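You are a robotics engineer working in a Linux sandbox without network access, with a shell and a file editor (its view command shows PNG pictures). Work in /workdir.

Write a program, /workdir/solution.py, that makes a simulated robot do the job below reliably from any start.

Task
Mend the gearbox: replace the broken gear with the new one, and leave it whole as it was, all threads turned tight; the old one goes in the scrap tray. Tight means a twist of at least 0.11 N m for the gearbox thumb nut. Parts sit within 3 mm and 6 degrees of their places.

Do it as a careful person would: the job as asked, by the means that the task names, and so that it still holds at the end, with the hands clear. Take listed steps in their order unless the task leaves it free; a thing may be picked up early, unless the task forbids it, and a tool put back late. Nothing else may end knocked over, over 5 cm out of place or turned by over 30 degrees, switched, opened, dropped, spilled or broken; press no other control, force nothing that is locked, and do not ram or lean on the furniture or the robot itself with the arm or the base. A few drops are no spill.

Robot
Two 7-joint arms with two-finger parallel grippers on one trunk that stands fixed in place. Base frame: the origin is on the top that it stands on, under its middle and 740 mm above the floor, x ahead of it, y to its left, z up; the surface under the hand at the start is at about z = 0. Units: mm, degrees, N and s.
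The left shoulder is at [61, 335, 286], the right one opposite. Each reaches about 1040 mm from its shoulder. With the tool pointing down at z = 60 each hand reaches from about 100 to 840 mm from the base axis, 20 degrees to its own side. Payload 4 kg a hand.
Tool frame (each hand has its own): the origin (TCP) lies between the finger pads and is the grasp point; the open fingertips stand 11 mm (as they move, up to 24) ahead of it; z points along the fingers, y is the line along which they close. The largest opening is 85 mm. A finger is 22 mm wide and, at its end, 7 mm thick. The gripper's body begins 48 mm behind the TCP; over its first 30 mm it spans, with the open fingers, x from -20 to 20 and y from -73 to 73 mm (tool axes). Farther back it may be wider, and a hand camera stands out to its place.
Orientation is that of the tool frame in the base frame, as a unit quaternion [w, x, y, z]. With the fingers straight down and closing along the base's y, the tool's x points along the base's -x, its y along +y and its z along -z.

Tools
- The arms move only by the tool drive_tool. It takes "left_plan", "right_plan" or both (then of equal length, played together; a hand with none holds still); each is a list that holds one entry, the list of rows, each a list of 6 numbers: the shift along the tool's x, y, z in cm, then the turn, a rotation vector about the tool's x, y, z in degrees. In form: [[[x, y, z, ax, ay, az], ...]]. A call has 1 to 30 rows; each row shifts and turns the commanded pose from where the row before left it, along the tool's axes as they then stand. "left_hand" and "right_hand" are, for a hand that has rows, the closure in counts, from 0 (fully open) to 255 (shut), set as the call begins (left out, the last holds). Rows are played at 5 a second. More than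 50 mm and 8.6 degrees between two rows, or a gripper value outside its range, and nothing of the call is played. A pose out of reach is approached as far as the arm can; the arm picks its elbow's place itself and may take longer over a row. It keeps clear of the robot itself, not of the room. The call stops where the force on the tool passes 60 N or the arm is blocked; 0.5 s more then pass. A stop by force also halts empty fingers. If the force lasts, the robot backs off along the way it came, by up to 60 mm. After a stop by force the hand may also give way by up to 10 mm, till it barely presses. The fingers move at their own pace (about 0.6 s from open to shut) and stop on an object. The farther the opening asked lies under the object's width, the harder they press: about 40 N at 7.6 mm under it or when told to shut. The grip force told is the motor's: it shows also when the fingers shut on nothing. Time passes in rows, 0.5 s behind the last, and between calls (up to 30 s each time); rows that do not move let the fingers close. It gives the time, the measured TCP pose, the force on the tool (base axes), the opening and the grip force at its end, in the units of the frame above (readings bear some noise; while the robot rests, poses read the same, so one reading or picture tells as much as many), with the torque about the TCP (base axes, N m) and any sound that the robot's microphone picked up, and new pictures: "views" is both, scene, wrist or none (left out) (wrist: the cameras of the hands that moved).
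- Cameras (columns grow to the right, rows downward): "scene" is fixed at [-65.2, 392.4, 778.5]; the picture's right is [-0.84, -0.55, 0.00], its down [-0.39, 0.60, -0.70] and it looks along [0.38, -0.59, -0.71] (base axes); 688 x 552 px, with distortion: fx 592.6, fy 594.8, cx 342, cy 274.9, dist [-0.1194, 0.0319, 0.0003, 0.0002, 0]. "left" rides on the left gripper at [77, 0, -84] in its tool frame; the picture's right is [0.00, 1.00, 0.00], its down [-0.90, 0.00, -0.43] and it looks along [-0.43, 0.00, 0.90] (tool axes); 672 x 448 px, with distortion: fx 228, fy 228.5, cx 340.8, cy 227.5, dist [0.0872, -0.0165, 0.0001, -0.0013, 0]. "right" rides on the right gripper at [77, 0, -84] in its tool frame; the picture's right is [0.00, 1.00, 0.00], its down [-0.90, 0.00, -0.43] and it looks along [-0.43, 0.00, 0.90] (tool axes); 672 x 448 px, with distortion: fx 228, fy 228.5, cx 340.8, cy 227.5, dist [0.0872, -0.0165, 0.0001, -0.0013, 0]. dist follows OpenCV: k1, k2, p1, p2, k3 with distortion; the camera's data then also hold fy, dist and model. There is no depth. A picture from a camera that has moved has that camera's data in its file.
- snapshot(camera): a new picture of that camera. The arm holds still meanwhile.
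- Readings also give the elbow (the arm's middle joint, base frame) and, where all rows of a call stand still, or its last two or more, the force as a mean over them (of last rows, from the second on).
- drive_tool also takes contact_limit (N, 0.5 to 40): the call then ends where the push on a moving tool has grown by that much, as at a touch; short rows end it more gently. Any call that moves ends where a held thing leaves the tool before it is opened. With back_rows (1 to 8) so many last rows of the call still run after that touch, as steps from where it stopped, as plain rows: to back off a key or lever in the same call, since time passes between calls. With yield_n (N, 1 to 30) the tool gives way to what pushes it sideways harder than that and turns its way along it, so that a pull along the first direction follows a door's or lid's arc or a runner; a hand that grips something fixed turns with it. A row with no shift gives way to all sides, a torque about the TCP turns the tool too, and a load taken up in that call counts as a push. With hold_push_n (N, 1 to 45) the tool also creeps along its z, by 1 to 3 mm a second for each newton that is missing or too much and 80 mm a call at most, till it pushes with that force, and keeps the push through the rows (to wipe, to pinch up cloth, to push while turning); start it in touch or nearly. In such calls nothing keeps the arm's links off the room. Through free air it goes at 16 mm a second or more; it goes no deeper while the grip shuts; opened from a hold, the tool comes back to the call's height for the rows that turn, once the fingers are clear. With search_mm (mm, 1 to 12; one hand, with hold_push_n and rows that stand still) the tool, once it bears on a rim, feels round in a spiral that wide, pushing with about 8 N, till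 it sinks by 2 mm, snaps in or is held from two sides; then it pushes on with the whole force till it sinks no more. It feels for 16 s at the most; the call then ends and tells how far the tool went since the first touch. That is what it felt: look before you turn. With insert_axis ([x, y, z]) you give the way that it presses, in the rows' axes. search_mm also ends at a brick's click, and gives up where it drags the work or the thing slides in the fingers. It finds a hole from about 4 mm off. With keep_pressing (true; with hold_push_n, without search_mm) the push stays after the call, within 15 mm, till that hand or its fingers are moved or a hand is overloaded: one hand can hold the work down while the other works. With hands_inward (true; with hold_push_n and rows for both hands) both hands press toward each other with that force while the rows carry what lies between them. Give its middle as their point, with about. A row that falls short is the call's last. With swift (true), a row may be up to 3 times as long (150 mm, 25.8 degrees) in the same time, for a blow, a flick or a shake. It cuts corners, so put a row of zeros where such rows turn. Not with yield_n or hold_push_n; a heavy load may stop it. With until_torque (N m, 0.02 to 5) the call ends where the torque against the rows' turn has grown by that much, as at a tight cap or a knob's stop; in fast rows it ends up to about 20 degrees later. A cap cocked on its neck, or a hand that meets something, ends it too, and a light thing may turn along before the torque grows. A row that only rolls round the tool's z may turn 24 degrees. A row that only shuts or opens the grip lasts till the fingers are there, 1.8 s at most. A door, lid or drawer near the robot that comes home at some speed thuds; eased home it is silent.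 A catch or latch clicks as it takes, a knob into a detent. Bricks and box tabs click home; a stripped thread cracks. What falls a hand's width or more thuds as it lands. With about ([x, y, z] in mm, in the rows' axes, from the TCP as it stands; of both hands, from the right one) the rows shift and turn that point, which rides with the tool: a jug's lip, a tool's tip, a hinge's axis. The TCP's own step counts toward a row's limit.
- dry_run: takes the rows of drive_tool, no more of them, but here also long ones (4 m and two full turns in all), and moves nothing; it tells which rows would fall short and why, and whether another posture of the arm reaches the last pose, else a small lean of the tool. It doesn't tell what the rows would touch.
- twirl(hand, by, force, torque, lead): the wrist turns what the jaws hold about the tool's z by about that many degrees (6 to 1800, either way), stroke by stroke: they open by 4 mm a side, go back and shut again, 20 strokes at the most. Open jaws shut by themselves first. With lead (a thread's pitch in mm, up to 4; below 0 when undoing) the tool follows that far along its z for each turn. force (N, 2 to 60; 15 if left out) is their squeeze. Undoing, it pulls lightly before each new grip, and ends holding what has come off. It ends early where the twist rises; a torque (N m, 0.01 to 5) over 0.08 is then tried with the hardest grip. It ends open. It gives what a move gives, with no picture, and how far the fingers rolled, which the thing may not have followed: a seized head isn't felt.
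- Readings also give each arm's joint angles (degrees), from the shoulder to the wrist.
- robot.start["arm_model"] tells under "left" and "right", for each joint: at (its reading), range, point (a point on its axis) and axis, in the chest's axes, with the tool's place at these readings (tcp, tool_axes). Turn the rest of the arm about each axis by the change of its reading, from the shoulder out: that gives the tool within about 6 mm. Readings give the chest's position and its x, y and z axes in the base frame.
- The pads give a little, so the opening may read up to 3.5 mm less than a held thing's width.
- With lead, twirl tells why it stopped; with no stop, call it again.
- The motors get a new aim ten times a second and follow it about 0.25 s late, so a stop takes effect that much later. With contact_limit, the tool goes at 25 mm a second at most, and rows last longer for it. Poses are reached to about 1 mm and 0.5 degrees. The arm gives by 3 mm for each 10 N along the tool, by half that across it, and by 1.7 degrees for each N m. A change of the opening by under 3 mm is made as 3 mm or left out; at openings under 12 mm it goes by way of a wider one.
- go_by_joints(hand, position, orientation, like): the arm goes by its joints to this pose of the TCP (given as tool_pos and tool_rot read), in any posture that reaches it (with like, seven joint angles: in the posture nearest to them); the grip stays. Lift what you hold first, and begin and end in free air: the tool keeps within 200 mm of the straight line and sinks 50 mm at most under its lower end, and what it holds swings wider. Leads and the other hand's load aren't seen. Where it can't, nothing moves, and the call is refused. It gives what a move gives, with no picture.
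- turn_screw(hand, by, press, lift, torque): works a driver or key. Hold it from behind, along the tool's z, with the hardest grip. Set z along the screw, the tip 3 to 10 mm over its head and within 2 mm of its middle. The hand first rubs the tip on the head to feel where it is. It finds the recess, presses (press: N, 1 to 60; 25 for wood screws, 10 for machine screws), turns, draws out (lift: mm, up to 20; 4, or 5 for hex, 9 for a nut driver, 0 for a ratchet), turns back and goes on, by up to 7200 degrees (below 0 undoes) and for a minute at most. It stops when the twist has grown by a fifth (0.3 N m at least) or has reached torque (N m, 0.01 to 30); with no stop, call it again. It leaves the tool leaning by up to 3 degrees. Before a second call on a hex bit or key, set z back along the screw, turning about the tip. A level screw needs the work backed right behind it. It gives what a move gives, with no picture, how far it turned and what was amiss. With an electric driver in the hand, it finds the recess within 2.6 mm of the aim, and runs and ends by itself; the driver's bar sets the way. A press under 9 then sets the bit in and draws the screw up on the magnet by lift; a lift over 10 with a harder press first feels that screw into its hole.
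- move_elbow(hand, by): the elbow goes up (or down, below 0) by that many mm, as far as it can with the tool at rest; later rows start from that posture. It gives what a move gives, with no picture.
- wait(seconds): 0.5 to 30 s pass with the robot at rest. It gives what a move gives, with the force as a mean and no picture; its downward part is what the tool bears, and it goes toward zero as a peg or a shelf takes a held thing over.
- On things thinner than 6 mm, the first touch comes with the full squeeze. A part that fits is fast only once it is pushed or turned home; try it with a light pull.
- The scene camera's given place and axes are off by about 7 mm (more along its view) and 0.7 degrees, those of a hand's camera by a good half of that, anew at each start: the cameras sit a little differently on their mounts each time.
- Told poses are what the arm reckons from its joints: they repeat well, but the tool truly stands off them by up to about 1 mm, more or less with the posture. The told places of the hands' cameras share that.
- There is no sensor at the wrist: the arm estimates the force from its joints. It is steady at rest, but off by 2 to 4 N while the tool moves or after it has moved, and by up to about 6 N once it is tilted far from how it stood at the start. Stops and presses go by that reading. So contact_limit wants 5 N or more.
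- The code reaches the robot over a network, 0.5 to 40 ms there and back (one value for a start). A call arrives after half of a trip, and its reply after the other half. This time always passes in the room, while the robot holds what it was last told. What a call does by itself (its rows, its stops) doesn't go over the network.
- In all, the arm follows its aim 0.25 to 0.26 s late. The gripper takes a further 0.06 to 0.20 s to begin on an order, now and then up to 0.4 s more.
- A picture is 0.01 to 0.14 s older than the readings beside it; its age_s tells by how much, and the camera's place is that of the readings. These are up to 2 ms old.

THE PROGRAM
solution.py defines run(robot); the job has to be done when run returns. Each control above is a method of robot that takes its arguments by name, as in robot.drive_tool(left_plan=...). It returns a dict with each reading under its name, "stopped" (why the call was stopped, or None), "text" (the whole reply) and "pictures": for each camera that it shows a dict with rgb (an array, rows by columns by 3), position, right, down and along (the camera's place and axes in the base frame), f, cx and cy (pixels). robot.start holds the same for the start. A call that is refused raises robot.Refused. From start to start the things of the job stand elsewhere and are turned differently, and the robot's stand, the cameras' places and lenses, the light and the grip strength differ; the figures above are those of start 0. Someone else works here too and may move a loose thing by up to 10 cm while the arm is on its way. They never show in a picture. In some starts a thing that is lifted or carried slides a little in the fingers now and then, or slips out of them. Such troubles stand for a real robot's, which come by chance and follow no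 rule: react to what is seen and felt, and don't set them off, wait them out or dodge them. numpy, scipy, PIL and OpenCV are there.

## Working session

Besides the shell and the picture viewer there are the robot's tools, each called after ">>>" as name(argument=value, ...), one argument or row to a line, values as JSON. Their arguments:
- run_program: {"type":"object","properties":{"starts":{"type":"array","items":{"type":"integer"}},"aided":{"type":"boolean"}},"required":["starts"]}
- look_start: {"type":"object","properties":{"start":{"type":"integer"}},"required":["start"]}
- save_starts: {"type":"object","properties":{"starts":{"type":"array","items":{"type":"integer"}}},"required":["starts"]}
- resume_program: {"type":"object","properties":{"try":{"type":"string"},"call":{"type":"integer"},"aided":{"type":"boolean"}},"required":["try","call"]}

Start 0 reads:
time: 0.0
left_tool_pos: [446.2, 110.8, 313.4]
left_tool_rot: [0.0, 0.0, 1.0, 0.0]
left_ft_force: [0.1, 0.1, 0.0]
left_wrist_torque: [-0.03, 0.0, -0.01]
left_grip_width: 85.3
left_gripper_force: 0.1
left_joint angles: [7.2, 22.1, -33.1, 81.5, 12.1, 79.9, 139.5]
left_elbow: [214.9, 316.8, 677.1]
right_tool_pos: [480.8, -252.2, 280.2]
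right_tool_rot: [0.0, 0.0, 1.0, 0.0]
right_ft_force: [-0.1, 0.0, 0.1]
right_wrist_torque: [0.01, -0.02, -0.01]
right_grip_width: 85.3
right_gripper_force: 0.1
right_joint angles: [-31.6, 33.3, -69.3, 88.6, 31.4, 80.0, 140.0]
right_elbow: [246.8, -456.1, 641.1]
chest position: [-0.0, 0.0, 285.7]
chest axes: [[1.0, -0.0002, 0.0], [0.0002, 1.0, 0.0], [0.0, 0.0, 1.0]]
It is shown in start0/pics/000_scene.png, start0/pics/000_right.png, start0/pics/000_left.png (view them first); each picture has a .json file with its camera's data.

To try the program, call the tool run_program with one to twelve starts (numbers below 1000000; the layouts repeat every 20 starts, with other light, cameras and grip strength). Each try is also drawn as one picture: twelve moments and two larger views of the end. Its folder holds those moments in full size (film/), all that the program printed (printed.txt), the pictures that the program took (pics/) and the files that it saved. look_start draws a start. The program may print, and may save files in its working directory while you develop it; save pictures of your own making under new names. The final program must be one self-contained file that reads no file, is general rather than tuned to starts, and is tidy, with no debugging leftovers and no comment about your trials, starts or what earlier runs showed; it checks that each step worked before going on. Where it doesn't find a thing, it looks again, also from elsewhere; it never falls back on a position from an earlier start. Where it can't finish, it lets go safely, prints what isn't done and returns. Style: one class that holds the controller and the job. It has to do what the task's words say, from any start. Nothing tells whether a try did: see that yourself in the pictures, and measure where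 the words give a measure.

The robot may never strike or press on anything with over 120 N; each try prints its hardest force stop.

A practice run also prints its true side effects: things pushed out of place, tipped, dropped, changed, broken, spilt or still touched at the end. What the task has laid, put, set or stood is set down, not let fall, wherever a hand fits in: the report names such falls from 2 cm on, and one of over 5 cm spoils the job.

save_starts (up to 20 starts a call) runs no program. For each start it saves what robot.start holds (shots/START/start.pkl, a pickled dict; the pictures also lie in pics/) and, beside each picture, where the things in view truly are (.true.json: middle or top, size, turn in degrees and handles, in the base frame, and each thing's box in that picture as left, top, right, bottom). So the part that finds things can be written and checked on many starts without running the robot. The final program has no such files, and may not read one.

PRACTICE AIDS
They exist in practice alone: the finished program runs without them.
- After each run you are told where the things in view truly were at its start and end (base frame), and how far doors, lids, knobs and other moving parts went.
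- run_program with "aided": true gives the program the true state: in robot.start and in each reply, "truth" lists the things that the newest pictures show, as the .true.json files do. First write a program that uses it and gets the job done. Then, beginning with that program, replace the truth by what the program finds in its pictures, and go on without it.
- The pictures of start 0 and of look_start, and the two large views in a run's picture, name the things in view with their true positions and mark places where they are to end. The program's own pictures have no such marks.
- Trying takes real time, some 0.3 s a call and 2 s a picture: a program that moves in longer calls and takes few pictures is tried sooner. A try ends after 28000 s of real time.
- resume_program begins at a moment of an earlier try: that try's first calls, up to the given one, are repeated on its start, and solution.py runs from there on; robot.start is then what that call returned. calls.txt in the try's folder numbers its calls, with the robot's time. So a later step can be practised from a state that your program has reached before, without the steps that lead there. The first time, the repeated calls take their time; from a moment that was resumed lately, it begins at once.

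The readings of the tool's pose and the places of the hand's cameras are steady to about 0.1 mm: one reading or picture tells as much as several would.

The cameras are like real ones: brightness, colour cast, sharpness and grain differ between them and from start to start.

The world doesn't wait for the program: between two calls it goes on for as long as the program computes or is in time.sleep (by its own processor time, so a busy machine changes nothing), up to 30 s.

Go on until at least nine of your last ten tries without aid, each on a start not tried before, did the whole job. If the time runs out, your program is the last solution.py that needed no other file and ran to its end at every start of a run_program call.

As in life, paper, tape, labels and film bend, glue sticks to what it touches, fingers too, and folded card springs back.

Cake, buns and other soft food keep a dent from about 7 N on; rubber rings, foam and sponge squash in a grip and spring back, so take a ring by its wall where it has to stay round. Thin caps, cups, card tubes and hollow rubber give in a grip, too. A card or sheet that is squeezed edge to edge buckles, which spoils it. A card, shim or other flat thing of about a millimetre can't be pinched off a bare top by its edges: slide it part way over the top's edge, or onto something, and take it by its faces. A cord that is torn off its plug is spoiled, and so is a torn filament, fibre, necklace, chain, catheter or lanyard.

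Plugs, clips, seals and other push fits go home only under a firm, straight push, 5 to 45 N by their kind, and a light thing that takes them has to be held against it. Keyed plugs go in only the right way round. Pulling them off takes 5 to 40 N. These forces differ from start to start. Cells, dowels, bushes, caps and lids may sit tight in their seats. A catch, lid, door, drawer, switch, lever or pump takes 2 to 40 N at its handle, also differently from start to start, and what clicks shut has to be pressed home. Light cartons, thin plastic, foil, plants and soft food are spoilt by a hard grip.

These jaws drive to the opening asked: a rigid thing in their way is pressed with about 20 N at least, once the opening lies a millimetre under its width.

```bash
cd /workdir; ls -laR . | head -50; cat start0/pics/*.json; nproc; free -g; python3 -V; pip list 2>/dev/null
```

```text
.:
total 16
drwxr-xr-x  4 agent agent 4096 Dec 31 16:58 .
drwxr-xr-x 22 root  root  4096 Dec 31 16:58 ..
drwxr-xr-x  2 agent agent 4096 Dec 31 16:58 pics
drwxr-xr-x  3 agent agent 4096 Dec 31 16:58 start0

./pics:
total 8
drwxr-xr-x 2 agent agent 4096 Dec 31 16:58 .
drwxr-xr-x 4 agent agent 4096 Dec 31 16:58 ..

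./start0:
total 12
drwxr-xr-x 3 agent agent 4096 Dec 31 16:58 .
drwxr-xr-x 4 agent agent 4096 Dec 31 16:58 ..
drwxr-xr-x 2 agent agent 4096 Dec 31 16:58 pics

./start0/pics:
total 1368
drwxr-xr-x 2 agent agent   4096 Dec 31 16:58 .
drwxr-xr-x 3 agent agent   4096 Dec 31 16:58 ..
-rw-r--r-- 1 agent agent    267 Jan  1  1970 000_left.json
-rw-r--r-- 1 agent agent 424902 Jan  1  1970 000_left.png
-rw-r--r-- 1 agent agent    270 Jan  1  1970 000_right.json
-rw-r--r-- 1 agent agent 374044 Jan  1  1970 000_right.png
-rw-r--r-- 1 agent agent    272 Jan  1  1970 000_scene.json
-rw-r--r-- 1 agent agent 573567 Jan  1  1970 000_scene.png
{"position": [369.9, 110.5, 397.5], "right": [0.0011, 1.0, 0.0006], "down": [0.903, -0.0013, 0.4295], "along": [0.4295, -0.0, -0.903], "f": 228.0, "cx": 340.8, "cy": 227.5, "fy": 228.5, "dist": [0.0872, -0.0165, 0.0001, -0.0013, 0], "model": "radial", "age_s": 0.038}{"position": [404.1, -253.0, 364.2], "right": [0.0005, 1.0, 0.0004], "down": [0.903, -0.0006, 0.4297], "along": [0.4297, 0.0002, -0.903], "f": 228.0, "cx": 340.8, "cy": 227.5, "fy": 228.5, "dist": [0.0872, -0.0165, 0.0001, -0.0013, 0], "model": "radial", "age_s": 0.039}{"position": [-65.2, 392.4, 778.5], "right": [-0.8371, -0.547, 0.0], "down": [-0.389, 0.5952, -0.7031], "along": [0.3846, -0.5886, -0.7111], "f": 592.6, "cx": 342.0, "cy": 274.9, "fy": 594.8, "dist": [-0.1194, 0.0319, 0.0003, 0.0002, 0], "model": "radial", "age_s": 0.045}2
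               total        used        free      shared  buff/cache   available
Mem:               3           0           3           0           0           3
Swap:              0           0           0
Python 3.13.15
```

View /workdir/start0/pics/000_scene.png

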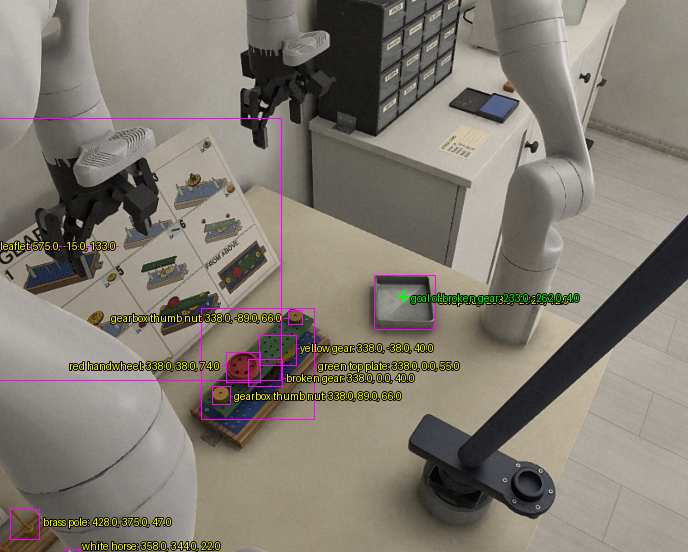

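View /workdir/start0/pics/000_right.png

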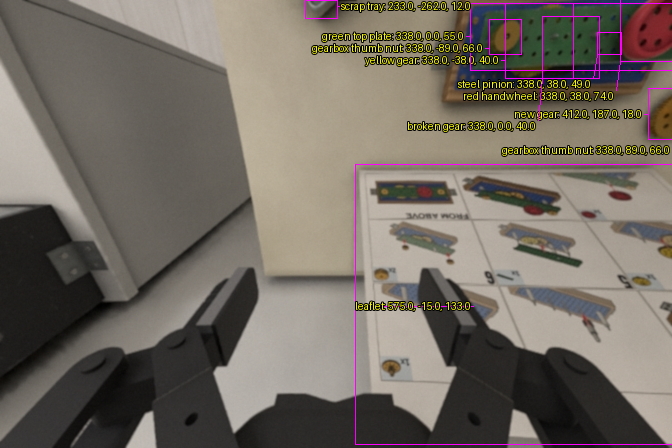

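View /workdir/start0/pics/000_left.png

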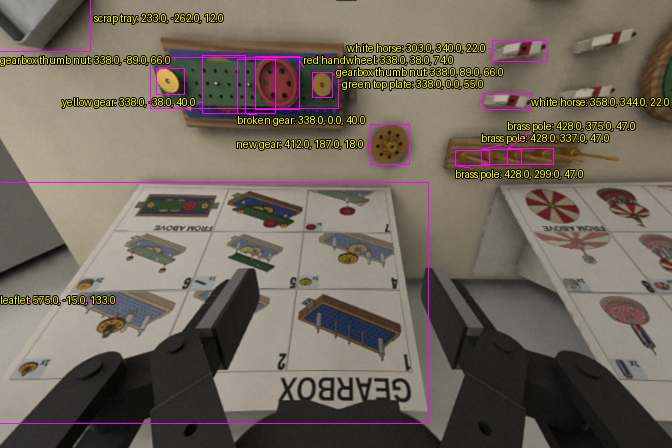

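>>> save_starts(
  starts=[0,1,2,3,4,5,6,7,8,9,10,11,12,13,14,15,16,17,18,19],
)

```text
shots/0: start.pkl, pics/000_scene.true.json, pics/000_right.true.json, pics/000_left.true.json
shots/1: start.pkl, pics/000_scene.true.json, pics/000_right.true.json, pics/000_left.true.json
shots/2: start.pkl, pics/000_scene.true.json, pics/000_right.true.json, pics/000_left.true.json
shots/3: start.pkl, pics/000_scene.true.json, pics/000_right.true.json, pics/000_left.true.json
shots/4: start.pkl, pics/000_scene.true.json, pics/000_right.true.json, pics/000_left.true.json
shots/5: start.pkl, pics/000_scene.true.json, pics/000_right.true.json, pics/000_left.true.json
shots/6: start.pkl, pics/000_scene.true.json, pics/000_right.true.json, pics/000_left.true.json
shots/7: start.pkl, pics/000_scene.true.json, pics/000_right.true.json, pics/000_left.true.json
shots/8: start.pkl, pics/000_scene.true.json, pics/000_right.true.json, pics/000_left.true.json
shots/9: start.pkl, pics/000_scene.true.json, pics/000_right.true.json, pics/000_left.true.json
shots/10: start.pkl, pics/000_scene.true.json, pics/000_right.true.json, pics/000_left.true.json
shots/11: start.pkl, pics/000_scene.true.json, pics/000_right.true.json, pics/000_left.true.json
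shots/12: start.pkl, pics/000_scene.true.json, pics/000_right.true.json, pics/000_left.true.json
shots/13: start.pkl, pics/000_scene.true.json, pics/000_right.true.json, pics/000_left.true.json
shots/14: start.pkl, pics/000_scene.true.json, pics/000_right.true.json, pics/000_left.true.json
shots/15: start.pkl, pics/000_scene.true.json, pics/000_right.true.json, pics/000_left.true.json
shots/16: start.pkl, pics/000_scene.true.json, pics/000_right.true.json, pics/000_left.true.json
shots/17: start.pkl, pics/000_scene.true.json, pics/000_right.true.json, pics/000_left.true.json
shots/18: start.pkl, pics/000_scene.true.json, pics/000_right.true.json, pics/000_left.true.json
shots/19: start.pkl, pics/000_scene.true.json, pics/000_right.true.json, pics/000_left.true.json
```

```bash
cd /workdir; ls -R shots/0; cat shots/0/pics/000_left.true.json; echo; cat shots/0/pics/000_scene.true.json; python3 -c "
import pickle
d=pickle.load(open('shots/0/start.pkl','rb'))
for k,v in d.items():
    if k=='pictures':
        for c,p in v.items(): print(c,{a:(b if a!='rgb' else b.shape) for a,b in p.items()})
    else: print(k,':',v)
"; python3 -c "
import cv2,scipy,numpy,PIL;print(cv2.__version__,scipy.__version__,numpy.__version__,PIL.__version__)"; python3 -c "import matplotlib"; python3 -c "import sklearn"; python3 -c "import torch"
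```

```text
shots/0:
pics
start.pkl

shots/0/pics:
000_left.json
000_left.png
000_left.true.json
000_right.json
000_right.png
000_right.true.json
000_scene.json
000_scene.png
000_scene.true.json
{"time_s": 0.0, "things": [{"name": "steel pinion", "centre": [338.0, 38.0, 49.0], "size": [18.0, 18.0, 55.0], "yaw": -90.0, "tilt": 0, "foot_top_z": [22.0, 77.0]}, {"name": "new gear", "centre": [412.0, 187.0, 18.0], "size": [56.0, 56.0, 36.0], "yaw": -40.0, "tilt": 0, "foot_top_z": [0.0, 36.0], "box": [370, 124, 409, 164]}, {"name": "yellow gear", "centre": [338.0, -38.0, 40.0], "size": [56.0, 56.0, 36.0], "yaw": -90.0, "tilt": 0, "foot_top_z": [22.0, 58.0], "box": [202, 55, 245, 113]}, {"name": "green top plate", "centre": [338.0, 0.0, 55.0], "size": [216.0, 44.0, 10.0], "yaw": -90.0, "tilt": 0, "foot_top_z": [51.0, 60.0], "box": [150, 57, 338, 108]}, {"name": "gearbox thumb nut", "centre": [338.0, 89.0, 66.0], "size": [23.0, 23.0, 12.0], "yaw": -90.0, "tilt": 0, "foot_top_z": [60.0, 72.0], "box": [312, 72, 332, 97]}, {"name": "gearbox thumb nut", "centre": [338.0, -89.0, 66.0], "size": [23.0, 23.0, 12.0], "yaw": -90.0, "tilt": 0, "foot_top_z": [60.0, 72.0], "box": [156, 68, 184, 94]}, {"name": "red handwheel", "centre": [338.0, 38.0, 74.0], "size": [48.0, 48.0, 21.0], "yaw": -90.0, "tilt": 0, "foot_top_z": [63.0, 84.0], "box": [255, 56, 299, 109]}, {"name": "broken gear", "centre": [338.0, 0.0, 40.0], "size": [56.0, 56.0, 36.0], "yaw": -90.0, "tilt": 0, "foot_top_z": [22.0, 58.0], "box": [237, 59, 275, 113]}, {"name": "scrap tray", "top": [233.0, -262.0, 4.0], "size": [100.0, 90.0], "yaw": -57.0}, {"name": "leaflet", "centre": [575.0, -15.0, 133.0], "size": [420.0, 193.0, 265.0], "yaw": -91.0, "tilt": 0, "foot_top_z": [0.0, 265.0], "box": [-18, 182, 428, 423]}, {"name": "brass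 pole", "centre": [428.0, 299.0, 47.0], "size": [12.0, 12.0, 84.0], "yaw": -90.0, "tilt": 0, "foot_top_z": [5.0, 89.0], "box": [455, 150, 489, 165]}, {"name": "brass pole", "centre": [428.0, 337.0, 47.0], "size": [12.0, 12.0, 84.0], "yaw": -90.0, "tilt": 0, "foot_top_z": [5.0, 89.0], "box": [481, 149, 521, 164]}, {"name": "scrap tray", "centre": [233.0, -262.0, 12.0], "size": [110.0, 100.0, 24.0], "yaw": -57.0, "tilt": 0, "foot_top_z": [0.0, 24.0], "box": [-18, -12, 90, 51]}, {"name": "white horse", "centre": [358.0, 344.0, 22.0], "size": [56.0, 12.0, 44.0], "yaw": -97.0, "tilt": 0, "foot_top_z": [0.0, 44.0], "box": [483, 93, 531, 109]}, {"name": "brass pole", "centre": [428.0, 375.0, 47.0], "size": [12.0, 12.0, 84.0], "yaw": -90.0, "tilt": 0, "foot_top_z": [5.0, 89.0], "box": [507, 148, 553, 164]}, {"name": "white horse", "centre": [303.0, 340.0, 22.0], "size": [56.0, 12.0, 44.0], "yaw": -87.0, "tilt": 0, "foot_top_z": [0.0, 44.0], "box": [492, 40, 547, 61]}]}
{"time_s": 0.0, "things": [{"name": "steel pinion", "centre": [338.0, 38.0, 49.0], "size": [18.0, 18.0, 55.0], "yaw": -90.0, "tilt": 0, "foot_top_z": [22.0, 77.0]}, {"name": "new gear", "centre": [412.0, 187.0, 18.0], "size": [56.0, 56.0, 36.0], "yaw": -40.0, "tilt": 0, "foot_top_z": [0.0, 36.0]}, {"name": "yellow gear", "centre": [338.0, -38.0, 40.0], "size": [56.0, 56.0, 36.0], "yaw": -90.0, "tilt": 0, "foot_top_z": [22.0, 58.0], "box": [259, 335, 296, 365]}, {"name": "green top plate", "centre": [338.0, 0.0, 55.0], "size": [216.0, 44.0, 10.0], "yaw": -90.0, "tilt": 0, "foot_top_z": [51.0, 60.0], "box": [201, 308, 314, 419]}, {"name": "gearbox thumb nut", "centre": [338.0, 89.0, 66.0], "size": [23.0, 23.0, 12.0], "yaw": -90.0, "tilt": 0, "foot_top_z": [60.0, 72.0], "box": [212, 386, 230, 404]}, {"name": "gearbox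 thumb nut", "centre": [338.0, -89.0, 66.0], "size": [23.0, 23.0, 12.0], "yaw": -90.0, "tilt": 0, "foot_top_z": [60.0, 72.0], "box": [288, 310, 302, 324]}, {"name": "red handwheel", "centre": [338.0, 38.0, 74.0], "size": [48.0, 48.0, 21.0], "yaw": -90.0, "tilt": 0, "foot_top_z": [63.0, 84.0], "box": [226, 352, 260, 382]}, {"name": "broken gear", "centre": [338.0, 0.0, 40.0], "size": [56.0, 56.0, 36.0], "yaw": -90.0, "tilt": 0, "foot_top_z": [22.0, 58.0], "box": [248, 359, 282, 386]}, {"name": "scrap tray", "top": [233.0, -262.0, 4.0], "size": [100.0, 90.0], "yaw": -57.0}, {"name": "leaflet", "centre": [575.0, -15.0, 133.0], "size": [420.0, 193.0, 265.0], "yaw": -91.0, "tilt": 0, "foot_top_z": [0.0, 265.0], "box": [-14, 118, 281, 380]}, {"name": "brass pole", "centre": [428.0, 299.0, 47.0], "size": [12.0, 12.0, 84.0], "yaw": -90.0, "tilt": 0, "foot_top_z": [5.0, 89.0]}, {"name": "brass pole", "centre": [428.0, 337.0, 47.0], "size": [12.0, 12.0, 84.0], "yaw": -90.0, "tilt": 0, "foot_top_z": [5.0, 89.0]}, {"name": "scrap tray", "centre": [233.0, -262.0, 12.0], "size": [110.0, 100.0, 24.0], "yaw": -57.0, "tilt": 0, "foot_top_z": [0.0, 24.0], "box": [374, 275, 435, 329]}, {"name": "white horse", "centre": [358.0, 344.0, 22.0], "size": [56.0, 12.0, 44.0], "yaw": -97.0, "tilt": 0, "foot_top_z": [0.0, 44.0], "box": [65, 549, 78, 559]}, {"name": "brass pole", "centre": [428.0, 375.0, 47.0], "size": [12.0, 12.0, 84.0], "yaw": -90.0, "tilt": 0, "foot_top_z": [5.0, 89.0], "box": [10, 509, 39, 539]}, {"name": "white horse", "centre": [303.0, 340.0, 22.0], "size": [56.0, 12.0, 44.0], "yaw": -87.0, "tilt": 0, "foot_top_z": [0.0, 44.0]}]}stopped : None
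text : time: 0.0
left_tool_pos: [446.2, 110.8, 313.4]
left_tool_rot: [0.0, 0.0, 1.0, 0.0]
left_ft_force: [0.1, 0.1, 0.0]
left_wrist_torque: [-0.03, 0.0, -0.01]
left_grip_width: 85.3
left_gripper_force: 0.1
left_joint angles: [7.2, 22.1, -33.1, 81.5, 12.1, 79.9, 139.5]
left_elbow: [214.9, 316.8, 677.1]
right_tool_pos: [480.8, -252.2, 280.2]
right_tool_rot: [0.0, 0.0, 1.0, 0.0]
right_ft_force: [-0.1, 0.0, 0.1]
right_wrist_torque: [0.01, -0.02, -0.01]
right_grip_width: 85.3
right_gripper_force: 0.1
right_joint angles: [-31.6, 33.3, -69.3, 88.6, 31.4, 80.0, 140.0]
right_elbow: [246.8, -456.1, 641.1]
chest position: [-0.0, 0.0, 285.7]
chest axes: [[1.0, -0.0002, 0.0], [0.0002, 1.0, 0.0], [0.0, 0.0, 1.0]]
time : 0.0
left_tool_pos : [446.2, 110.8, 313.4]
left_tool_rot : [0.0, 0.0, 1.0, 0.0]
left_ft_force : [0.1, 0.1, 0.0]
left_wrist_torque : [-0.03, 0.0, -0.01]
left_grip_width : 85.3
left_gripper_force : 0.1
left_joint angles : [7.2, 22.1, -33.1, 81.5, 12.1, 79.9, 139.5]
left_elbow : [214.9, 316.8, 677.1]
right_tool_pos : [480.8, -252.2, 280.2]
right_tool_rot : [0.0, 0.0, 1.0, 0.0]
right_ft_force : [-0.1, 0.0, 0.1]
right_wrist_torque : [0.01, -0.02, -0.01]
right_grip_width : 85.3
right_gripper_force : 0.1
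right_joint angles : [-31.6, 33.3, -69.3, 88.6, 31.4, 80.0, 140.0]
right_elbow : [246.8, -456.1, 641.1]
chest position : [-0.0, 0.0, 285.7]
chest axes : [[1.0, -0.0002, 0.0], [0.0002, 1.0, 0.0], [0.0, 0.0, 1.0]]
scene {'position': array([-65.2, 392.4, 778.5]), 'right': array([-0.8371, -0.547 ,  0.    ]), 'down': array([-0.389 ,  0.5952, -0.7031]), 'along': array([ 0.3846, -0.5886, -0.7111]), 'f': 592.6, 'cx': 342.0, 'cy': 274.9, 'fy': 594.8, 'dist': array([-0.1194,  0.0319,  0.0003,  0.0002,  0.    ]), 'model': 'radial', 'age_s': 0.045, 'rgb': (552, 688, 3)}
right {'position': array([ 404.1, -253. ,  364.2]), 'right': array([5.e-04, 1.e+00, 4.e-04]), 'down': array([ 9.030e-01, -6.000e-04,  4.297e-01]), 'along': array([ 4.297e-01,  2.000e-04, -9.030e-01]), 'f': 228.0, 'cx': 340.8, 'cy': 227.5, 'fy': 228.5, 'dist': array([ 0.0872, -0.0165,  0.0001, -0.0013,  0.    ]), 'model': 'radial', 'age_s': 0.039, 'rgb': (448, 672, 3)}
left {'position': array([369.9, 110.5, 397.5]), 'right': array([1.1e-03, 1.0e+00, 6.0e-04]), 'down': array([ 0.903 , -0.0013,  0.4295]), 'along': array([ 0.4295, -0.    , -0.903 ]), 'f': 228.0, 'cx': 340.8, 'cy': 227.5, 'fy': 228.5, 'dist': array([ 0.0872, -0.0165,  0.0001, -0.0013,  0.    ]), 'model': 'radial', 'age_s': 0.038, 'rgb': (448, 672, 3)}
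arm_model : {'left': {'at': [7.2, 22.12, -33.11, 81.52, 12.08, 79.9, 139.55], 'range': [[-175.0, 175.0], [-126.0, 126.0], [-175.0, 175.0], [2.0, 145.0], [-175.0, 175.0], [-117.0, 117.0], [-175.0, 175.0]], 'point': [[60.0, 330.0, -128.3], [60.7, 335.3, 0.0], [140.1, 331.7, 194.9], [214.8, 316.9, 391.1], [367.0, 178.8, 355.9], [446.2, 111.0, 337.3], [446.1, 110.9, 169.8]], 'axis': [[0.0, 0.0, -1.0], [0.1253, 0.9921, 0.0], [0.3736, -0.0472, 0.9264], [0.607, 0.7676, -0.2057], [0.7488, -0.6392, -0.1754], [0.6493, 0.7606, 0.0003], [0.0001, 0.0003, -1.0]], 'slides': [False, False, False, False, False, False, False], 'tcp': [446.1, 110.9, 27.8], 'tool_axes': [[-1.0, 0.0006, -0.0001], [0.0006, 1.0, 0.0003], [0.0001, 0.0003, -1.0]]}, 'right': {'at': [-31.6, 33.25, -69.28, 88.58, 31.37, 80.03, 139.95], 'range': [[-175.0, 175.0], [-126.0, 126.0], [-175.0, 175.0], [2.0, 145.0], [-175.0, 175.0], [-117.0, 117.0], [-175.0, 175.0]], 'point': [[60.0, -330.0, -128.3], [57.2, -334.6, 0.0], [152.1, -400.5, 176.0], [247.3, -456.4, 355.2], [401.3, -319.6, 322.3], [481.0, -252.3, 304.0], [480.8, -252.2, 136.5]], 'axis': [[0.0, 0.0, 1.0], [0.524, 0.8517, 0.0], [-0.467, 0.2873, -0.8363], [-0.4808, 0.7112, 0.5129], [-0.7535, -0.6343, 0.1732], [-0.644, 0.7651, 0.0001], [0.0001, -0.0001, 1.0]], 'slides': [False, False, False, False, False, False, False], 'tcp': [480.8, -252.2, -5.5], 'tool_axes': [[-1.0, -0.0007, 0.0001], [-0.0007, 1.0, 0.0001], [-0.0001, 0.0001, -1.0]]}}
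4.12.0 1.16.1 2.3.5 12.3.0Traceback (most recent call last):
  File "<string>", line 1, in <module>
    import matplotlib
ModuleNotFoundError: No module named 'matplotlib'
Traceback (most recent call last):
  File "<string>", line 1, in <module>
    import sklearn
ModuleNotFoundError: No module named 'sklearn'
Traceback (most recent call last):
  File "<string>", line 1, in <module>
    import torch
ModuleNotFoundError: No module named 'torch'
```

```bash
cd /workdir; mkdir -p dev; cat > dev/summ.py <<'E'
import json,glob,pickle,sys
for s in range(20):
    d=pickle.load(open(f'shots/{s}/start.pkl','rb'))
    th={}
    for c in ['scene','left','right']:
        for t in json.load(open(f'shots/{s}/pics/000_{c}.true.json'))['things']:
            if 'centre' in t: th[(t['name'],tuple(t['centre']))]=t
    print('==',s,d['left_tool_pos'],d['right_tool_pos'],d['chest position'],d['pictures']['scene']['position'],d['pictures']['scene']['rgb'].shape,d['pictures']['left']['f'])
    for k in sorted(th):
        t=th[k]
        if any(w in k[0] for w in ['gear','plate','wheel','pinion','tray','leaflet']): print('   ',k[0],t['centre'],t['size'],t['yaw'],t['tilt'])
    print('    other:',sorted(set(k[0] for k in th if not any(w in k[0] for w in ['gear','plate','wheel','pinion','tray','leaflet']))))
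E
python3 dev/summ.py
```

```text
== 0 [446.2, 110.8, 313.4] [480.8, -252.2, 280.2] [-0.0, 0.0, 285.7] [-65.2 392.4 778.5] (552, 688, 3) 228.0
    broken gear [338.0, 0.0, 40.0] [56.0, 56.0, 36.0] -90.0 0
    gearbox thumb nut [338.0, -89.0, 66.0] [23.0, 23.0, 12.0] -90.0 0
    gearbox thumb nut [338.0, 89.0, 66.0] [23.0, 23.0, 12.0] -90.0 0
    green top plate [338.0, 0.0, 55.0] [216.0, 44.0, 10.0] -90.0 0
    leaflet [575.0, -15.0, 133.0] [420.0, 193.0, 265.0] -91.0 0
    new gear [412.0, 187.0, 18.0] [56.0, 56.0, 36.0] -40.0 0
    red handwheel [338.0, 38.0, 74.0] [48.0, 48.0, 21.0] -90.0 0
    scrap tray [233.0, -262.0, 12.0] [110.0, 100.0, 24.0] -57.0 0
    steel pinion [338.0, 38.0, 49.0] [18.0, 18.0, 55.0] -90.0 0
    yellow gear [338.0, -38.0, 40.0] [56.0, 56.0, 36.0] -90.0 0
    other: ['brass pole', 'white horse']
== 1 [437.0, 143.1, 267.0] [494.8, -222.8, 299.3] [0.0, -0.2, 285.9] [-137.  -496.6  772. ] (552, 688, 3) 228.0
    broken gear [338.0, 0.0, 40.0] [56.0, 56.0, 36.0] -90.0 0
    gearbox thumb nut [338.0, -89.0, 66.0] [23.0, 23.0, 12.0] -90.0 0
    gearbox thumb nut [338.0, 89.0, 66.0] [23.0, 23.0, 12.0] -90.0 0
    green top plate [338.0, 0.0, 55.0] [216.0, 44.0, 10.0] -90.0 0
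    leaflet [546.0, 13.0, 133.0] [420.0, 193.0, 265.0] -95.0 0
    new gear [127.0, -64.0, 18.0] [56.0, 56.0, 36.0] -155.0 0
    red handwheel [338.0, 38.0, 74.0] [48.0, 48.0, 21.0] -90.0 0
    steel pinion [338.0, 38.0, 49.0] [18.0, 18.0, 55.0] -90.0 0
    yellow gear [338.0, -38.0, 40.0] [56.0, 56.0, 36.0] -90.0 0
    other: ['brass pole', 'pole block', 'white horse']
== 2 [367.0, 83.3, 372.2] [422.5, -182.0, 324.5] [-0.1, 0.1, 285.8] [ 105.5 -688.1  604. ] (552, 688, 3) 228.0
    broken gear [388.0, -50.0, 40.0] [56.0, 56.0, 36.0] -90.0 0
    gearbox thumb nut [388.0, -139.0, 66.0] [23.0, 23.0, 12.0] -90.0 0
    gearbox thumb nut [388.0, 39.0, 66.0] [23.0, 23.0, 12.0] -90.0 0
    green top plate [388.0, -50.0, 55.0] [216.0, 44.0, 10.0] -90.0 0
    leaflet [600.0, -41.0, 133.0] [420.0, 193.0, 265.0] -86.0 0
    new gear [208.0, 187.0, 18.0] [56.0, 56.0, 36.0] -170.0 0
    red handwheel [388.0, -12.0, 74.0] [48.0, 48.0, 21.0] -90.0 0
    scrap tray [207.0, -34.0, 12.0] [110.0, 100.0, 24.0] 66.0 0
    yellow gear [388.0, -88.0, 40.0] [56.0, 56.0, 36.0] -90.0 0
    other: ['brass pole', 'white horse']
== 3 [436.5, 144.7, 294.6] [418.5, -191.2, 357.1] [0.0, 0.0, 285.7] [-174.   365.1  738.3] (552, 688, 3) 228.0
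    broken gear [288.0, 0.0, 40.0] [56.0, 56.0, 36.0] -90.0 0
    gearbox thumb nut [288.0, -89.0, 66.0] [23.0, 23.0, 12.0] -90.0 0
    gearbox thumb nut [288.0, 89.0, 66.0] [23.0, 23.0, 12.0] -90.0 0
    green top plate [288.0, 0.0, 55.0] [216.0, 44.0, 10.0] -90.0 0
    leaflet [518.0, -71.0, 133.0] [420.0, 193.0, 265.0] -86.0 0
    new gear [112.0, 13.0, 18.0] [56.0, 56.0, 36.0] 110.0 0
    red handwheel [288.0, 38.0, 74.0] [48.0, 48.0, 21.0] -90.0 0
    yellow gear [288.0, -38.0, 40.0] [56.0, 56.0, 36.0] -90.0 0
    other: ['brass pole', 'pole block', 'white horse']
== 4 [427.1, 171.5, 316.7] [411.5, -205.5, 340.3] [-0.1, 0.0, 285.7] [-193.1  254.2  873.8] (552, 688, 3) 228.0
    broken gear [388.0, -50.0, 40.0] [56.0, 56.0, 36.0] -90.0 0
    gearbox thumb nut [388.0, -139.0, 66.0] [23.0, 23.0, 12.0] -90.0 0
    gearbox thumb nut [388.0, 39.0, 66.0] [23.0, 23.0, 12.0] -90.0 0
    green top plate [388.0, -50.0, 55.0] [216.0, 44.0, 10.0] -90.0 0
    leaflet [583.0, -64.0, 133.0] [420.0, 193.0, 265.0] -78.0 0
    new gear [280.0, 198.0, 18.0] [56.0, 56.0, 36.0] 179.0 0
    red handwheel [388.0, -12.0, 74.0] [48.0, 48.0, 21.0] -90.0 0
    steel pinion [388.0, -12.0, 49.0] [18.0, 18.0, 55.0] -90.0 0
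    yellow gear [388.0, -88.0, 40.0] [56.0, 56.0, 36.0] -90.0 0
    other: ['brass pole', 'white horse']
== 5 [536.0, 86.7, 317.5] [409.7, -209.8, 366.2] [-0.1, 0.0, 285.8] [-297.6  494.5  960.9] (552, 688, 3) 228.0
    broken gear [388.0, -50.0, 40.0] [56.0, 56.0, 36.0] -90.0 0
    gearbox thumb nut [388.0, -139.0, 66.0] [23.0, 23.0, 12.0] -90.0 0
    gearbox thumb nut [388.0, 39.0, 66.0] [23.0, 23.0, 12.0] -90.0 0
    green top plate [388.0, -50.0, 55.0] [216.0, 44.0, 10.0] -90.0 0
    leaflet [569.0, -159.0, 133.0] [420.0, 193.0, 265.0] -89.0 0
    new gear [177.0, -116.0, 18.0] [56.0, 56.0, 36.0] -29.0 0
    red handwheel [388.0, -12.0, 74.0] [48.0, 48.0, 21.0] -90.0 0
    scrap tray [280.0, -268.0, 12.0] [110.0, 100.0, 24.0] -166.0 0
    yellow gear [388.0, -88.0, 40.0] [56.0, 56.0, 36.0] -90.0 0
    other: ['brass pole', 'pole block', 'white horse']
== 6 [491.5, 231.9, 321.3] [491.0, -233.5, 297.8] [-0.1, -0.1, 285.7] [ -95.9 -252.5  830.1] (552, 688, 3) 228.0
    broken gear [388.0, 0.0, 40.0] [56.0, 56.0, 36.0] -90.0 0
    gearbox thumb nut [388.0, -89.0, 66.0] [23.0, 23.0, 12.0] -90.0 0
    gearbox thumb nut [388.0, 89.0, 66.0] [23.0, 23.0, 12.0] -90.0 0
    green top plate [388.0, 0.0, 55.0] [216.0, 44.0, 10.0] -90.0 0
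    leaflet [602.0, -51.0, 133.0] [420.0, 193.0, 265.0] -100.0 0
    new gear [131.0, 141.0, 18.0] [56.0, 56.0, 36.0] 118.0 0
    red handwheel [388.0, 38.0, 74.0] [48.0, 48.0, 21.0] -90.0 0
    yellow gear [388.0, -38.0, 40.0] [56.0, 56.0, 36.0] -90.0 0
    other: ['brass pole', 'pole block', 'white horse']
== 7 [421.4, 183.8, 299.9] [398.0, -231.3, 368.3] [0.1, 0.1, 285.8] [-124.  -438.9  756.3] (552, 688, 3) 228.0
    broken gear [338.0, 0.0, 40.0] [56.0, 56.0, 36.0] -90.0 0
    gearbox thumb nut [338.0, -89.0, 66.0] [23.0, 23.0, 12.0] -90.0 0
    gearbox thumb nut [338.0, 89.0, 66.0] [23.0, 23.0, 12.0] -90.0 0
    green top plate [338.0, 0.0, 55.0] [216.0, 44.0, 10.0] -90.0 0
    leaflet [534.0, -7.0, 133.0] [420.0, 193.0, 265.0] -93.0 0
    new gear [288.0, 241.0, 18.0] [56.0, 56.0, 36.0] -128.0 0
    red handwheel [338.0, 38.0, 74.0] [48.0, 48.0, 21.0] -90.0 0
    yellow gear [338.0, -38.0, 40.0] [56.0, 56.0, 36.0] -90.0 0
    other: ['brass pole', 'pole block', 'white horse']
== 8 [437.9, 140.0, 279.7] [474.8, -265.1, 271.3] [0.0, 0.1, 285.7] [-122.8 -381.2  826.9] (552, 688, 3) 228.0
    broken gear [388.0, -50.0, 40.0] [56.0, 56.0, 36.0] -90.0 0
    gearbox thumb nut [388.0, -139.0, 66.0] [23.0, 23.0, 12.0] -90.0 0
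    gearbox thumb nut [388.0, 39.0, 66.0] [23.0, 23.0, 12.0] -90.0 0
    green top plate [388.0, -50.0, 55.0] [216.0, 44.0, 10.0] -90.0 0
    leaflet [590.0, -65.0, 133.0] [420.0, 193.0, 265.0] -98.0 0
    new gear [275.0, 116.0, 18.0] [56.0, 56.0, 36.0] -104.0 0
    red handwheel [388.0, -12.0, 74.0] [48.0, 48.0, 21.0] -90.0 0
    yellow gear [388.0, -88.0, 40.0] [56.0, 56.0, 36.0] -90.0 0
    other: ['brass pole', 'pole block', 'white horse']
== 9 [512.2, 182.6, 279.0] [473.6, -266.6, 337.0] [0.3, 0.1, 285.9] [-220.7 -760.   957.4] (552, 688, 3) 228.0
    broken gear [338.0, 0.0, 40.0] [56.0, 56.0, 36.0] -90.0 0
    gearbox thumb nut [338.0, -89.0, 66.0] [23.0, 23.0, 12.0] -90.0 0
    gearbox thumb nut [338.0, 89.0, 66.0] [23.0, 23.0, 12.0] -90.0 0
    green top plate [338.0, 0.0, 55.0] [216.0, 44.0, 10.0] -90.0 0
    leaflet [530.0, 9.0, 133.0] [420.0, 193.0, 265.0] -86.0 0
    new gear [296.0, 256.0, 18.0] [56.0, 56.0, 36.0] -8.0 0
    red handwheel [338.0, 38.0, 74.0] [48.0, 48.0, 21.0] -90.0 0
    steel pinion [338.0, 38.0, 49.0] [18.0, 18.0, 55.0] -90.0 0
    yellow gear [338.0, -38.0, 40.0] [56.0, 56.0, 36.0] -90.0 0
    other: ['brass pole', 'pole block', 'white horse']
== 10 [503.8, 204.7, 286.3] [432.3, -155.0, 310.9] [0.1, -0.1, 286.0] [ 59.5 365.3 828.7] (552, 688, 3) 228.0
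    broken gear [338.0, 0.0, 40.0] [56.0, 56.0, 36.0] -90.0 0
    gearbox thumb nut [338.0, -89.0, 66.0] [23.0, 23.0, 12.0] -90.0 0
    gearbox thumb nut [338.0, 89.0, 66.0] [23.0, 23.0, 12.0] -90.0 0
    green top plate [338.0, 0.0, 55.0] [216.0, 44.0, 10.0] -90.0 0
    leaflet [569.0, 70.0, 133.0] [420.0, 193.0, 265.0] -91.0 0
    new gear [388.0, 181.0, 18.0] [56.0, 56.0, 36.0] 45.0 0
    red handwheel [338.0, 38.0, 74.0] [48.0, 48.0, 21.0] -90.0 0
    scrap tray [339.0, -217.0, 12.0] [110.0, 100.0, 24.0] -65.0 0
    yellow gear [338.0, -38.0, 40.0] [56.0, 56.0, 36.0] -90.0 0
    other: ['brass pole', 'pole block', 'white horse']
== 11 [436.4, 144.0, 333.9] [466.9, -277.0, 269.0] [-0.0, -0.1, 285.9] [-144.8  474.1  619.9] (552, 688, 3) 228.0
    broken gear [288.0, 0.0, 40.0] [56.0, 56.0, 36.0] -90.0 0
    gearbox thumb nut [288.0, -89.0, 66.0] [23.0, 23.0, 12.0] -90.0 0
    gearbox thumb nut [288.0, 89.0, 66.0] [23.0, 23.0, 12.0] -90.0 0
    green top plate [288.0, 0.0, 55.0] [216.0, 44.0, 10.0] -90.0 0
    leaflet [459.0, -119.0, 133.0] [420.0, 193.0, 265.0] -94.0 0
    new gear [170.0, -26.0, 18.0] [56.0, 56.0, 36.0] -112.0 0
    red handwheel [288.0, 38.0, 74.0] [48.0, 48.0, 21.0] -90.0 0
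    scrap tray [217.0, -211.0, 12.0] [110.0, 100.0, 24.0] -105.0 0
    steel pinion [288.0, 38.0, 49.0] [18.0, 18.0, 55.0] -90.0 0
    yellow gear [288.0, -38.0, 40.0] [56.0, 56.0, 36.0] -90.0 0
    other: ['brass pole', 'pole block', 'white horse']
== 12 [440.3, 132.6, 325.7] [429.5, -165.5, 266.4] [-0.0, -0.1, 285.8] [-188.1 -435.1  738.9] (552, 688, 3) 228.0
    broken gear [288.0, 0.0, 40.0] [56.0, 56.0, 36.0] -90.0 0
    gearbox thumb nut [288.0, -89.0, 66.0] [23.0, 23.0, 12.0] -90.0 0
    gearbox thumb nut [288.0, 89.0, 66.0] [23.0, 23.0, 12.0] -90.0 0
    green top plate [288.0, 0.0, 55.0] [216.0, 44.0, 10.0] -90.0 0
    leaflet [466.0, -23.0, 133.0] [420.0, 193.0, 265.0] -101.0 0
    new gear [207.0, 180.0, 18.0] [56.0, 56.0, 36.0] 103.0 0
    red handwheel [288.0, 38.0, 74.0] [48.0, 48.0, 21.0] -90.0 0
    scrap tray [186.0, -238.0, 12.0] [110.0, 100.0, 24.0] -85.0 0
    steel pinion [288.0, 38.0, 49.0] [18.0, 18.0, 55.0] -90.0 0
    yellow gear [288.0, -38.0, 40.0] [56.0, 56.0, 36.0] -90.0 0
    other: ['brass pole', 'pole block', 'white horse']
== 13 [423.9, 176.7, 375.7] [413.5, -202.2, 341.3] [-0.1, 0.0, 285.7] [-103.7  411.5  855.2] (552, 688, 3) 228.0
    broken gear [338.0, 0.0, 40.0] [56.0, 56.0, 36.0] -90.0 0
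    gearbox thumb nut [338.0, -89.0, 66.0] [23.0, 23.0, 12.0] -90.0 0
    gearbox thumb nut [338.0, 89.0, 66.0] [23.0, 23.0, 12.0] -90.0 0
    green top plate [338.0, 0.0, 55.0] [216.0, 44.0, 10.0] -90.0 0
    leaflet [521.0, 42.0, 133.0] [420.0, 193.0, 265.0] -97.0 0
    new gear [235.0, 100.0, 18.0] [56.0, 56.0, 36.0] -13.0 0
    red handwheel [338.0, 38.0, 74.0] [48.0, 48.0, 21.0] -90.0 0
    yellow gear [338.0, -38.0, 40.0] [56.0, 56.0, 36.0] -90.0 0
    other: ['brass pole', 'pole block', 'white horse']
== 14 [366.2, 86.0, 360.6] [521.5, -409.2, 287.0] [0.1, 0.1, 285.8] [-117.4  344.9  721.6] (552, 688, 3) 228.0
    broken gear [388.0, -100.0, 40.0] [56.0, 56.0, 36.0] -90.0 0
    gearbox thumb nut [388.0, -189.0, 66.0] [23.0, 23.0, 12.0] -90.0 0
    gearbox thumb nut [388.0, -11.0, 66.0] [23.0, 23.0, 12.0] -90.0 0
    green top plate [388.0, -100.0, 55.0] [216.0, 44.0, 10.0] -90.0 0
    leaflet [602.0, -101.0, 133.0] [420.0, 193.0, 265.0] -83.0 0
    new gear [233.0, 44.0, 18.0] [56.0, 56.0, 36.0] -32.0 0
    red handwheel [388.0, -62.0, 74.0] [48.0, 48.0, 21.0] -90.0 0
    steel pinion [388.0, -62.0, 49.0] [18.0, 18.0, 55.0] -90.0 0
    yellow gear [388.0, -138.0, 40.0] [56.0, 56.0, 36.0] -90.0 0
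    other: ['brass pole', 'white horse']
== 15 [458.5, 34.2, 375.0] [448.0, -438.7, 284.5] [0.1, 0.1, 285.6] [-86.5 151.5 814.8] (552, 688, 3) 228.0
    broken gear [388.0, -100.0, 40.0] [56.0, 56.0, 36.0] -90.0 0
    gearbox thumb nut [388.0, -189.0, 66.0] [23.0, 23.0, 12.0] -90.0 0
    gearbox thumb nut [388.0, -11.0, 66.0] [23.0, 23.0, 12.0] -90.0 0
    green top plate [388.0, -100.0, 55.0] [216.0, 44.0, 10.0] -90.0 0
    leaflet [586.0, -136.0, 133.0] [420.0, 193.0, 265.0] -83.0 0
    new gear [280.0, -174.0, 18.0] [56.0, 56.0, 36.0] 67.0 0
    red handwheel [388.0, -62.0, 74.0] [48.0, 48.0, 21.0] -90.0 0
    scrap tray [275.0, -315.0, 12.0] [110.0, 100.0, 24.0] -71.0 0
    yellow gear [388.0, -138.0, 40.0] [56.0, 56.0, 36.0] -90.0 0
    other: ['brass pole', 'pole block', 'white horse']
== 16 [355.6, 121.7, 371.4] [469.4, -274.2, 314.9] [-0.0, -0.1, 285.7] [-350.8 -704.2  886.2] (552, 688, 3) 228.0
    broken gear [288.0, 0.0, 40.0] [56.0, 56.0, 36.0] -90.0 0
    gearbox thumb nut [288.0, -89.0, 66.0] [23.0, 23.0, 12.0] -90.0 0
    gearbox thumb nut [288.0, 89.0, 66.0] [23.0, 23.0, 12.0] -90.0 0
    green top plate [288.0, 0.0, 55.0] [216.0, 44.0, 10.0] -90.0 0
    leaflet [489.0, 23.0, 133.0] [420.0, 193.0, 265.0] -91.0 0
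    new gear [154.0, 201.0, 18.0] [56.0, 56.0, 36.0] -105.0 0
    red handwheel [288.0, 38.0, 74.0] [48.0, 48.0, 21.0] -90.0 0
    scrap tray [288.0, -230.0, 12.0] [110.0, 100.0, 24.0] -100.0 0
    steel pinion [288.0, 38.0, 49.0] [18.0, 18.0, 55.0] -90.0 0
    yellow gear [288.0, -38.0, 40.0] [56.0, 56.0, 36.0] -90.0 0
    other: ['brass pole', 'white horse']
== 17 [362.8, 98.9, 370.9] [425.2, -175.0, 293.0] [0.0, -0.0, 285.9] [-245.9 -420.6  696.2] (552, 688, 3) 228.0
    broken gear [288.0, 0.0, 40.0] [56.0, 56.0, 36.0] -90.0 0
    gearbox thumb nut [288.0, -89.0, 66.0] [23.0, 23.0, 12.0] -90.0 0
    gearbox thumb nut [288.0, 89.0, 66.0] [23.0, 23.0, 12.0] -90.0 0
    green top plate [288.0, 0.0, 55.0] [216.0, 44.0, 10.0] -90.0 0
    leaflet [455.0, -107.0, 133.0] [420.0, 193.0, 265.0] -96.0 0
    new gear [261.0, 185.0, 18.0] [56.0, 56.0, 36.0] 35.0 0
    red handwheel [288.0, 38.0, 74.0] [48.0, 48.0, 21.0] -90.0 0
    scrap tray [160.0, -204.0, 12.0] [110.0, 100.0, 24.0] -100.0 0
    steel pinion [288.0, 38.0, 49.0] [18.0, 18.0, 55.0] -90.0 0
    yellow gear [288.0, -38.0, 40.0] [56.0, 56.0, 36.0] -90.0 0
    other: ['brass pole', 'white horse']
== 18 [430.7, 160.3, 273.8] [431.0, -160.6, 332.2] [0.0, -0.1, 286.0] [-128.9  292.4  831.7] (552, 688, 3) 228.0
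    broken gear [338.0, 0.0, 40.0] [56.0, 56.0, 36.0] -90.0 0
    gearbox thumb nut [338.0, -89.0, 66.0] [23.0, 23.0, 12.0] -90.0 0
    gearbox thumb nut [338.0, 89.0, 66.0] [23.0, 23.0, 12.0] -90.0 0
    green top plate [338.0, 0.0, 55.0] [216.0, 44.0, 10.0] -90.0 0
    leaflet [530.0, -52.0, 133.0] [420.0, 193.0, 265.0] -80.0 0
    new gear [202.0, 109.0, 18.0] [56.0, 56.0, 36.0] -156.0 0
    red handwheel [338.0, 38.0, 74.0] [48.0, 48.0, 21.0] -90.0 0
    yellow gear [338.0, -38.0, 40.0] [56.0, 56.0, 36.0] -90.0 0
    other: ['brass pole', 'pole block', 'white horse']
== 19 [412.5, 202.5, 314.5] [497.8, -218.9, 298.4] [0.1, -0.0, 285.9] [127.6 611.9 702.2] (552, 688, 3) 228.0
    broken gear [338.0, 0.0, 40.0] [56.0, 56.0, 36.0] -90.0 0
    gearbox thumb nut [338.0, -89.0, 66.0] [23.0, 23.0, 12.0] -90.0 0
    gearbox thumb nut [338.0, 89.0, 66.0] [23.0, 23.0, 12.0] -90.0 0
    green top plate [338.0, 0.0, 55.0] [216.0, 44.0, 10.0] -90.0 0
    leaflet [543.0, -57.0, 133.0] [420.0, 193.0, 265.0] -98.0 0
    new gear [211.0, 26.0, 18.0] [56.0, 56.0, 36.0] -130.0 0
    red handwheel [338.0, 38.0, 74.0] [48.0, 48.0, 21.0] -90.0 0
    steel pinion [338.0, 38.0, 49.0] [18.0, 18.0, 55.0] -90.0 0
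    yellow gear [338.0, -38.0, 40.0] [56.0, 56.0, 36.0] -90.0 0
    other: ['brass pole', 'white horse']
```

```bash
cd /workdir; cat > dev/mont.py <<'E'
import pickle,cv2,numpy as np
for c in ['scene','left','right']:
  for part in range(2):
    ims=[]
    for s in range(part*10,part*10+10):
        d=pickle.load(open(f'shots/{s}/start.pkl','rb'))
        im=d['pictures'][c]['rgb'][:,:,::-1].copy()
        im=cv2.resize(im,(500,400 if c=='scene' else 333),interpolation=cv2.INTER_AREA)
        cv2.putText(im,str(s),(5,25),0,0.9,(0,255,0),2)
        ims.append(im)
    while len(ims)<12: ims.append(ims[0]*0)
    cv2.imwrite(f'dev/m_{c}{part}.png',np.vstack([np.hstack(ims[i:i+4]) for i in (0,4,8)]))
E
python3 dev/mont.py
```

```text
(no output)
```

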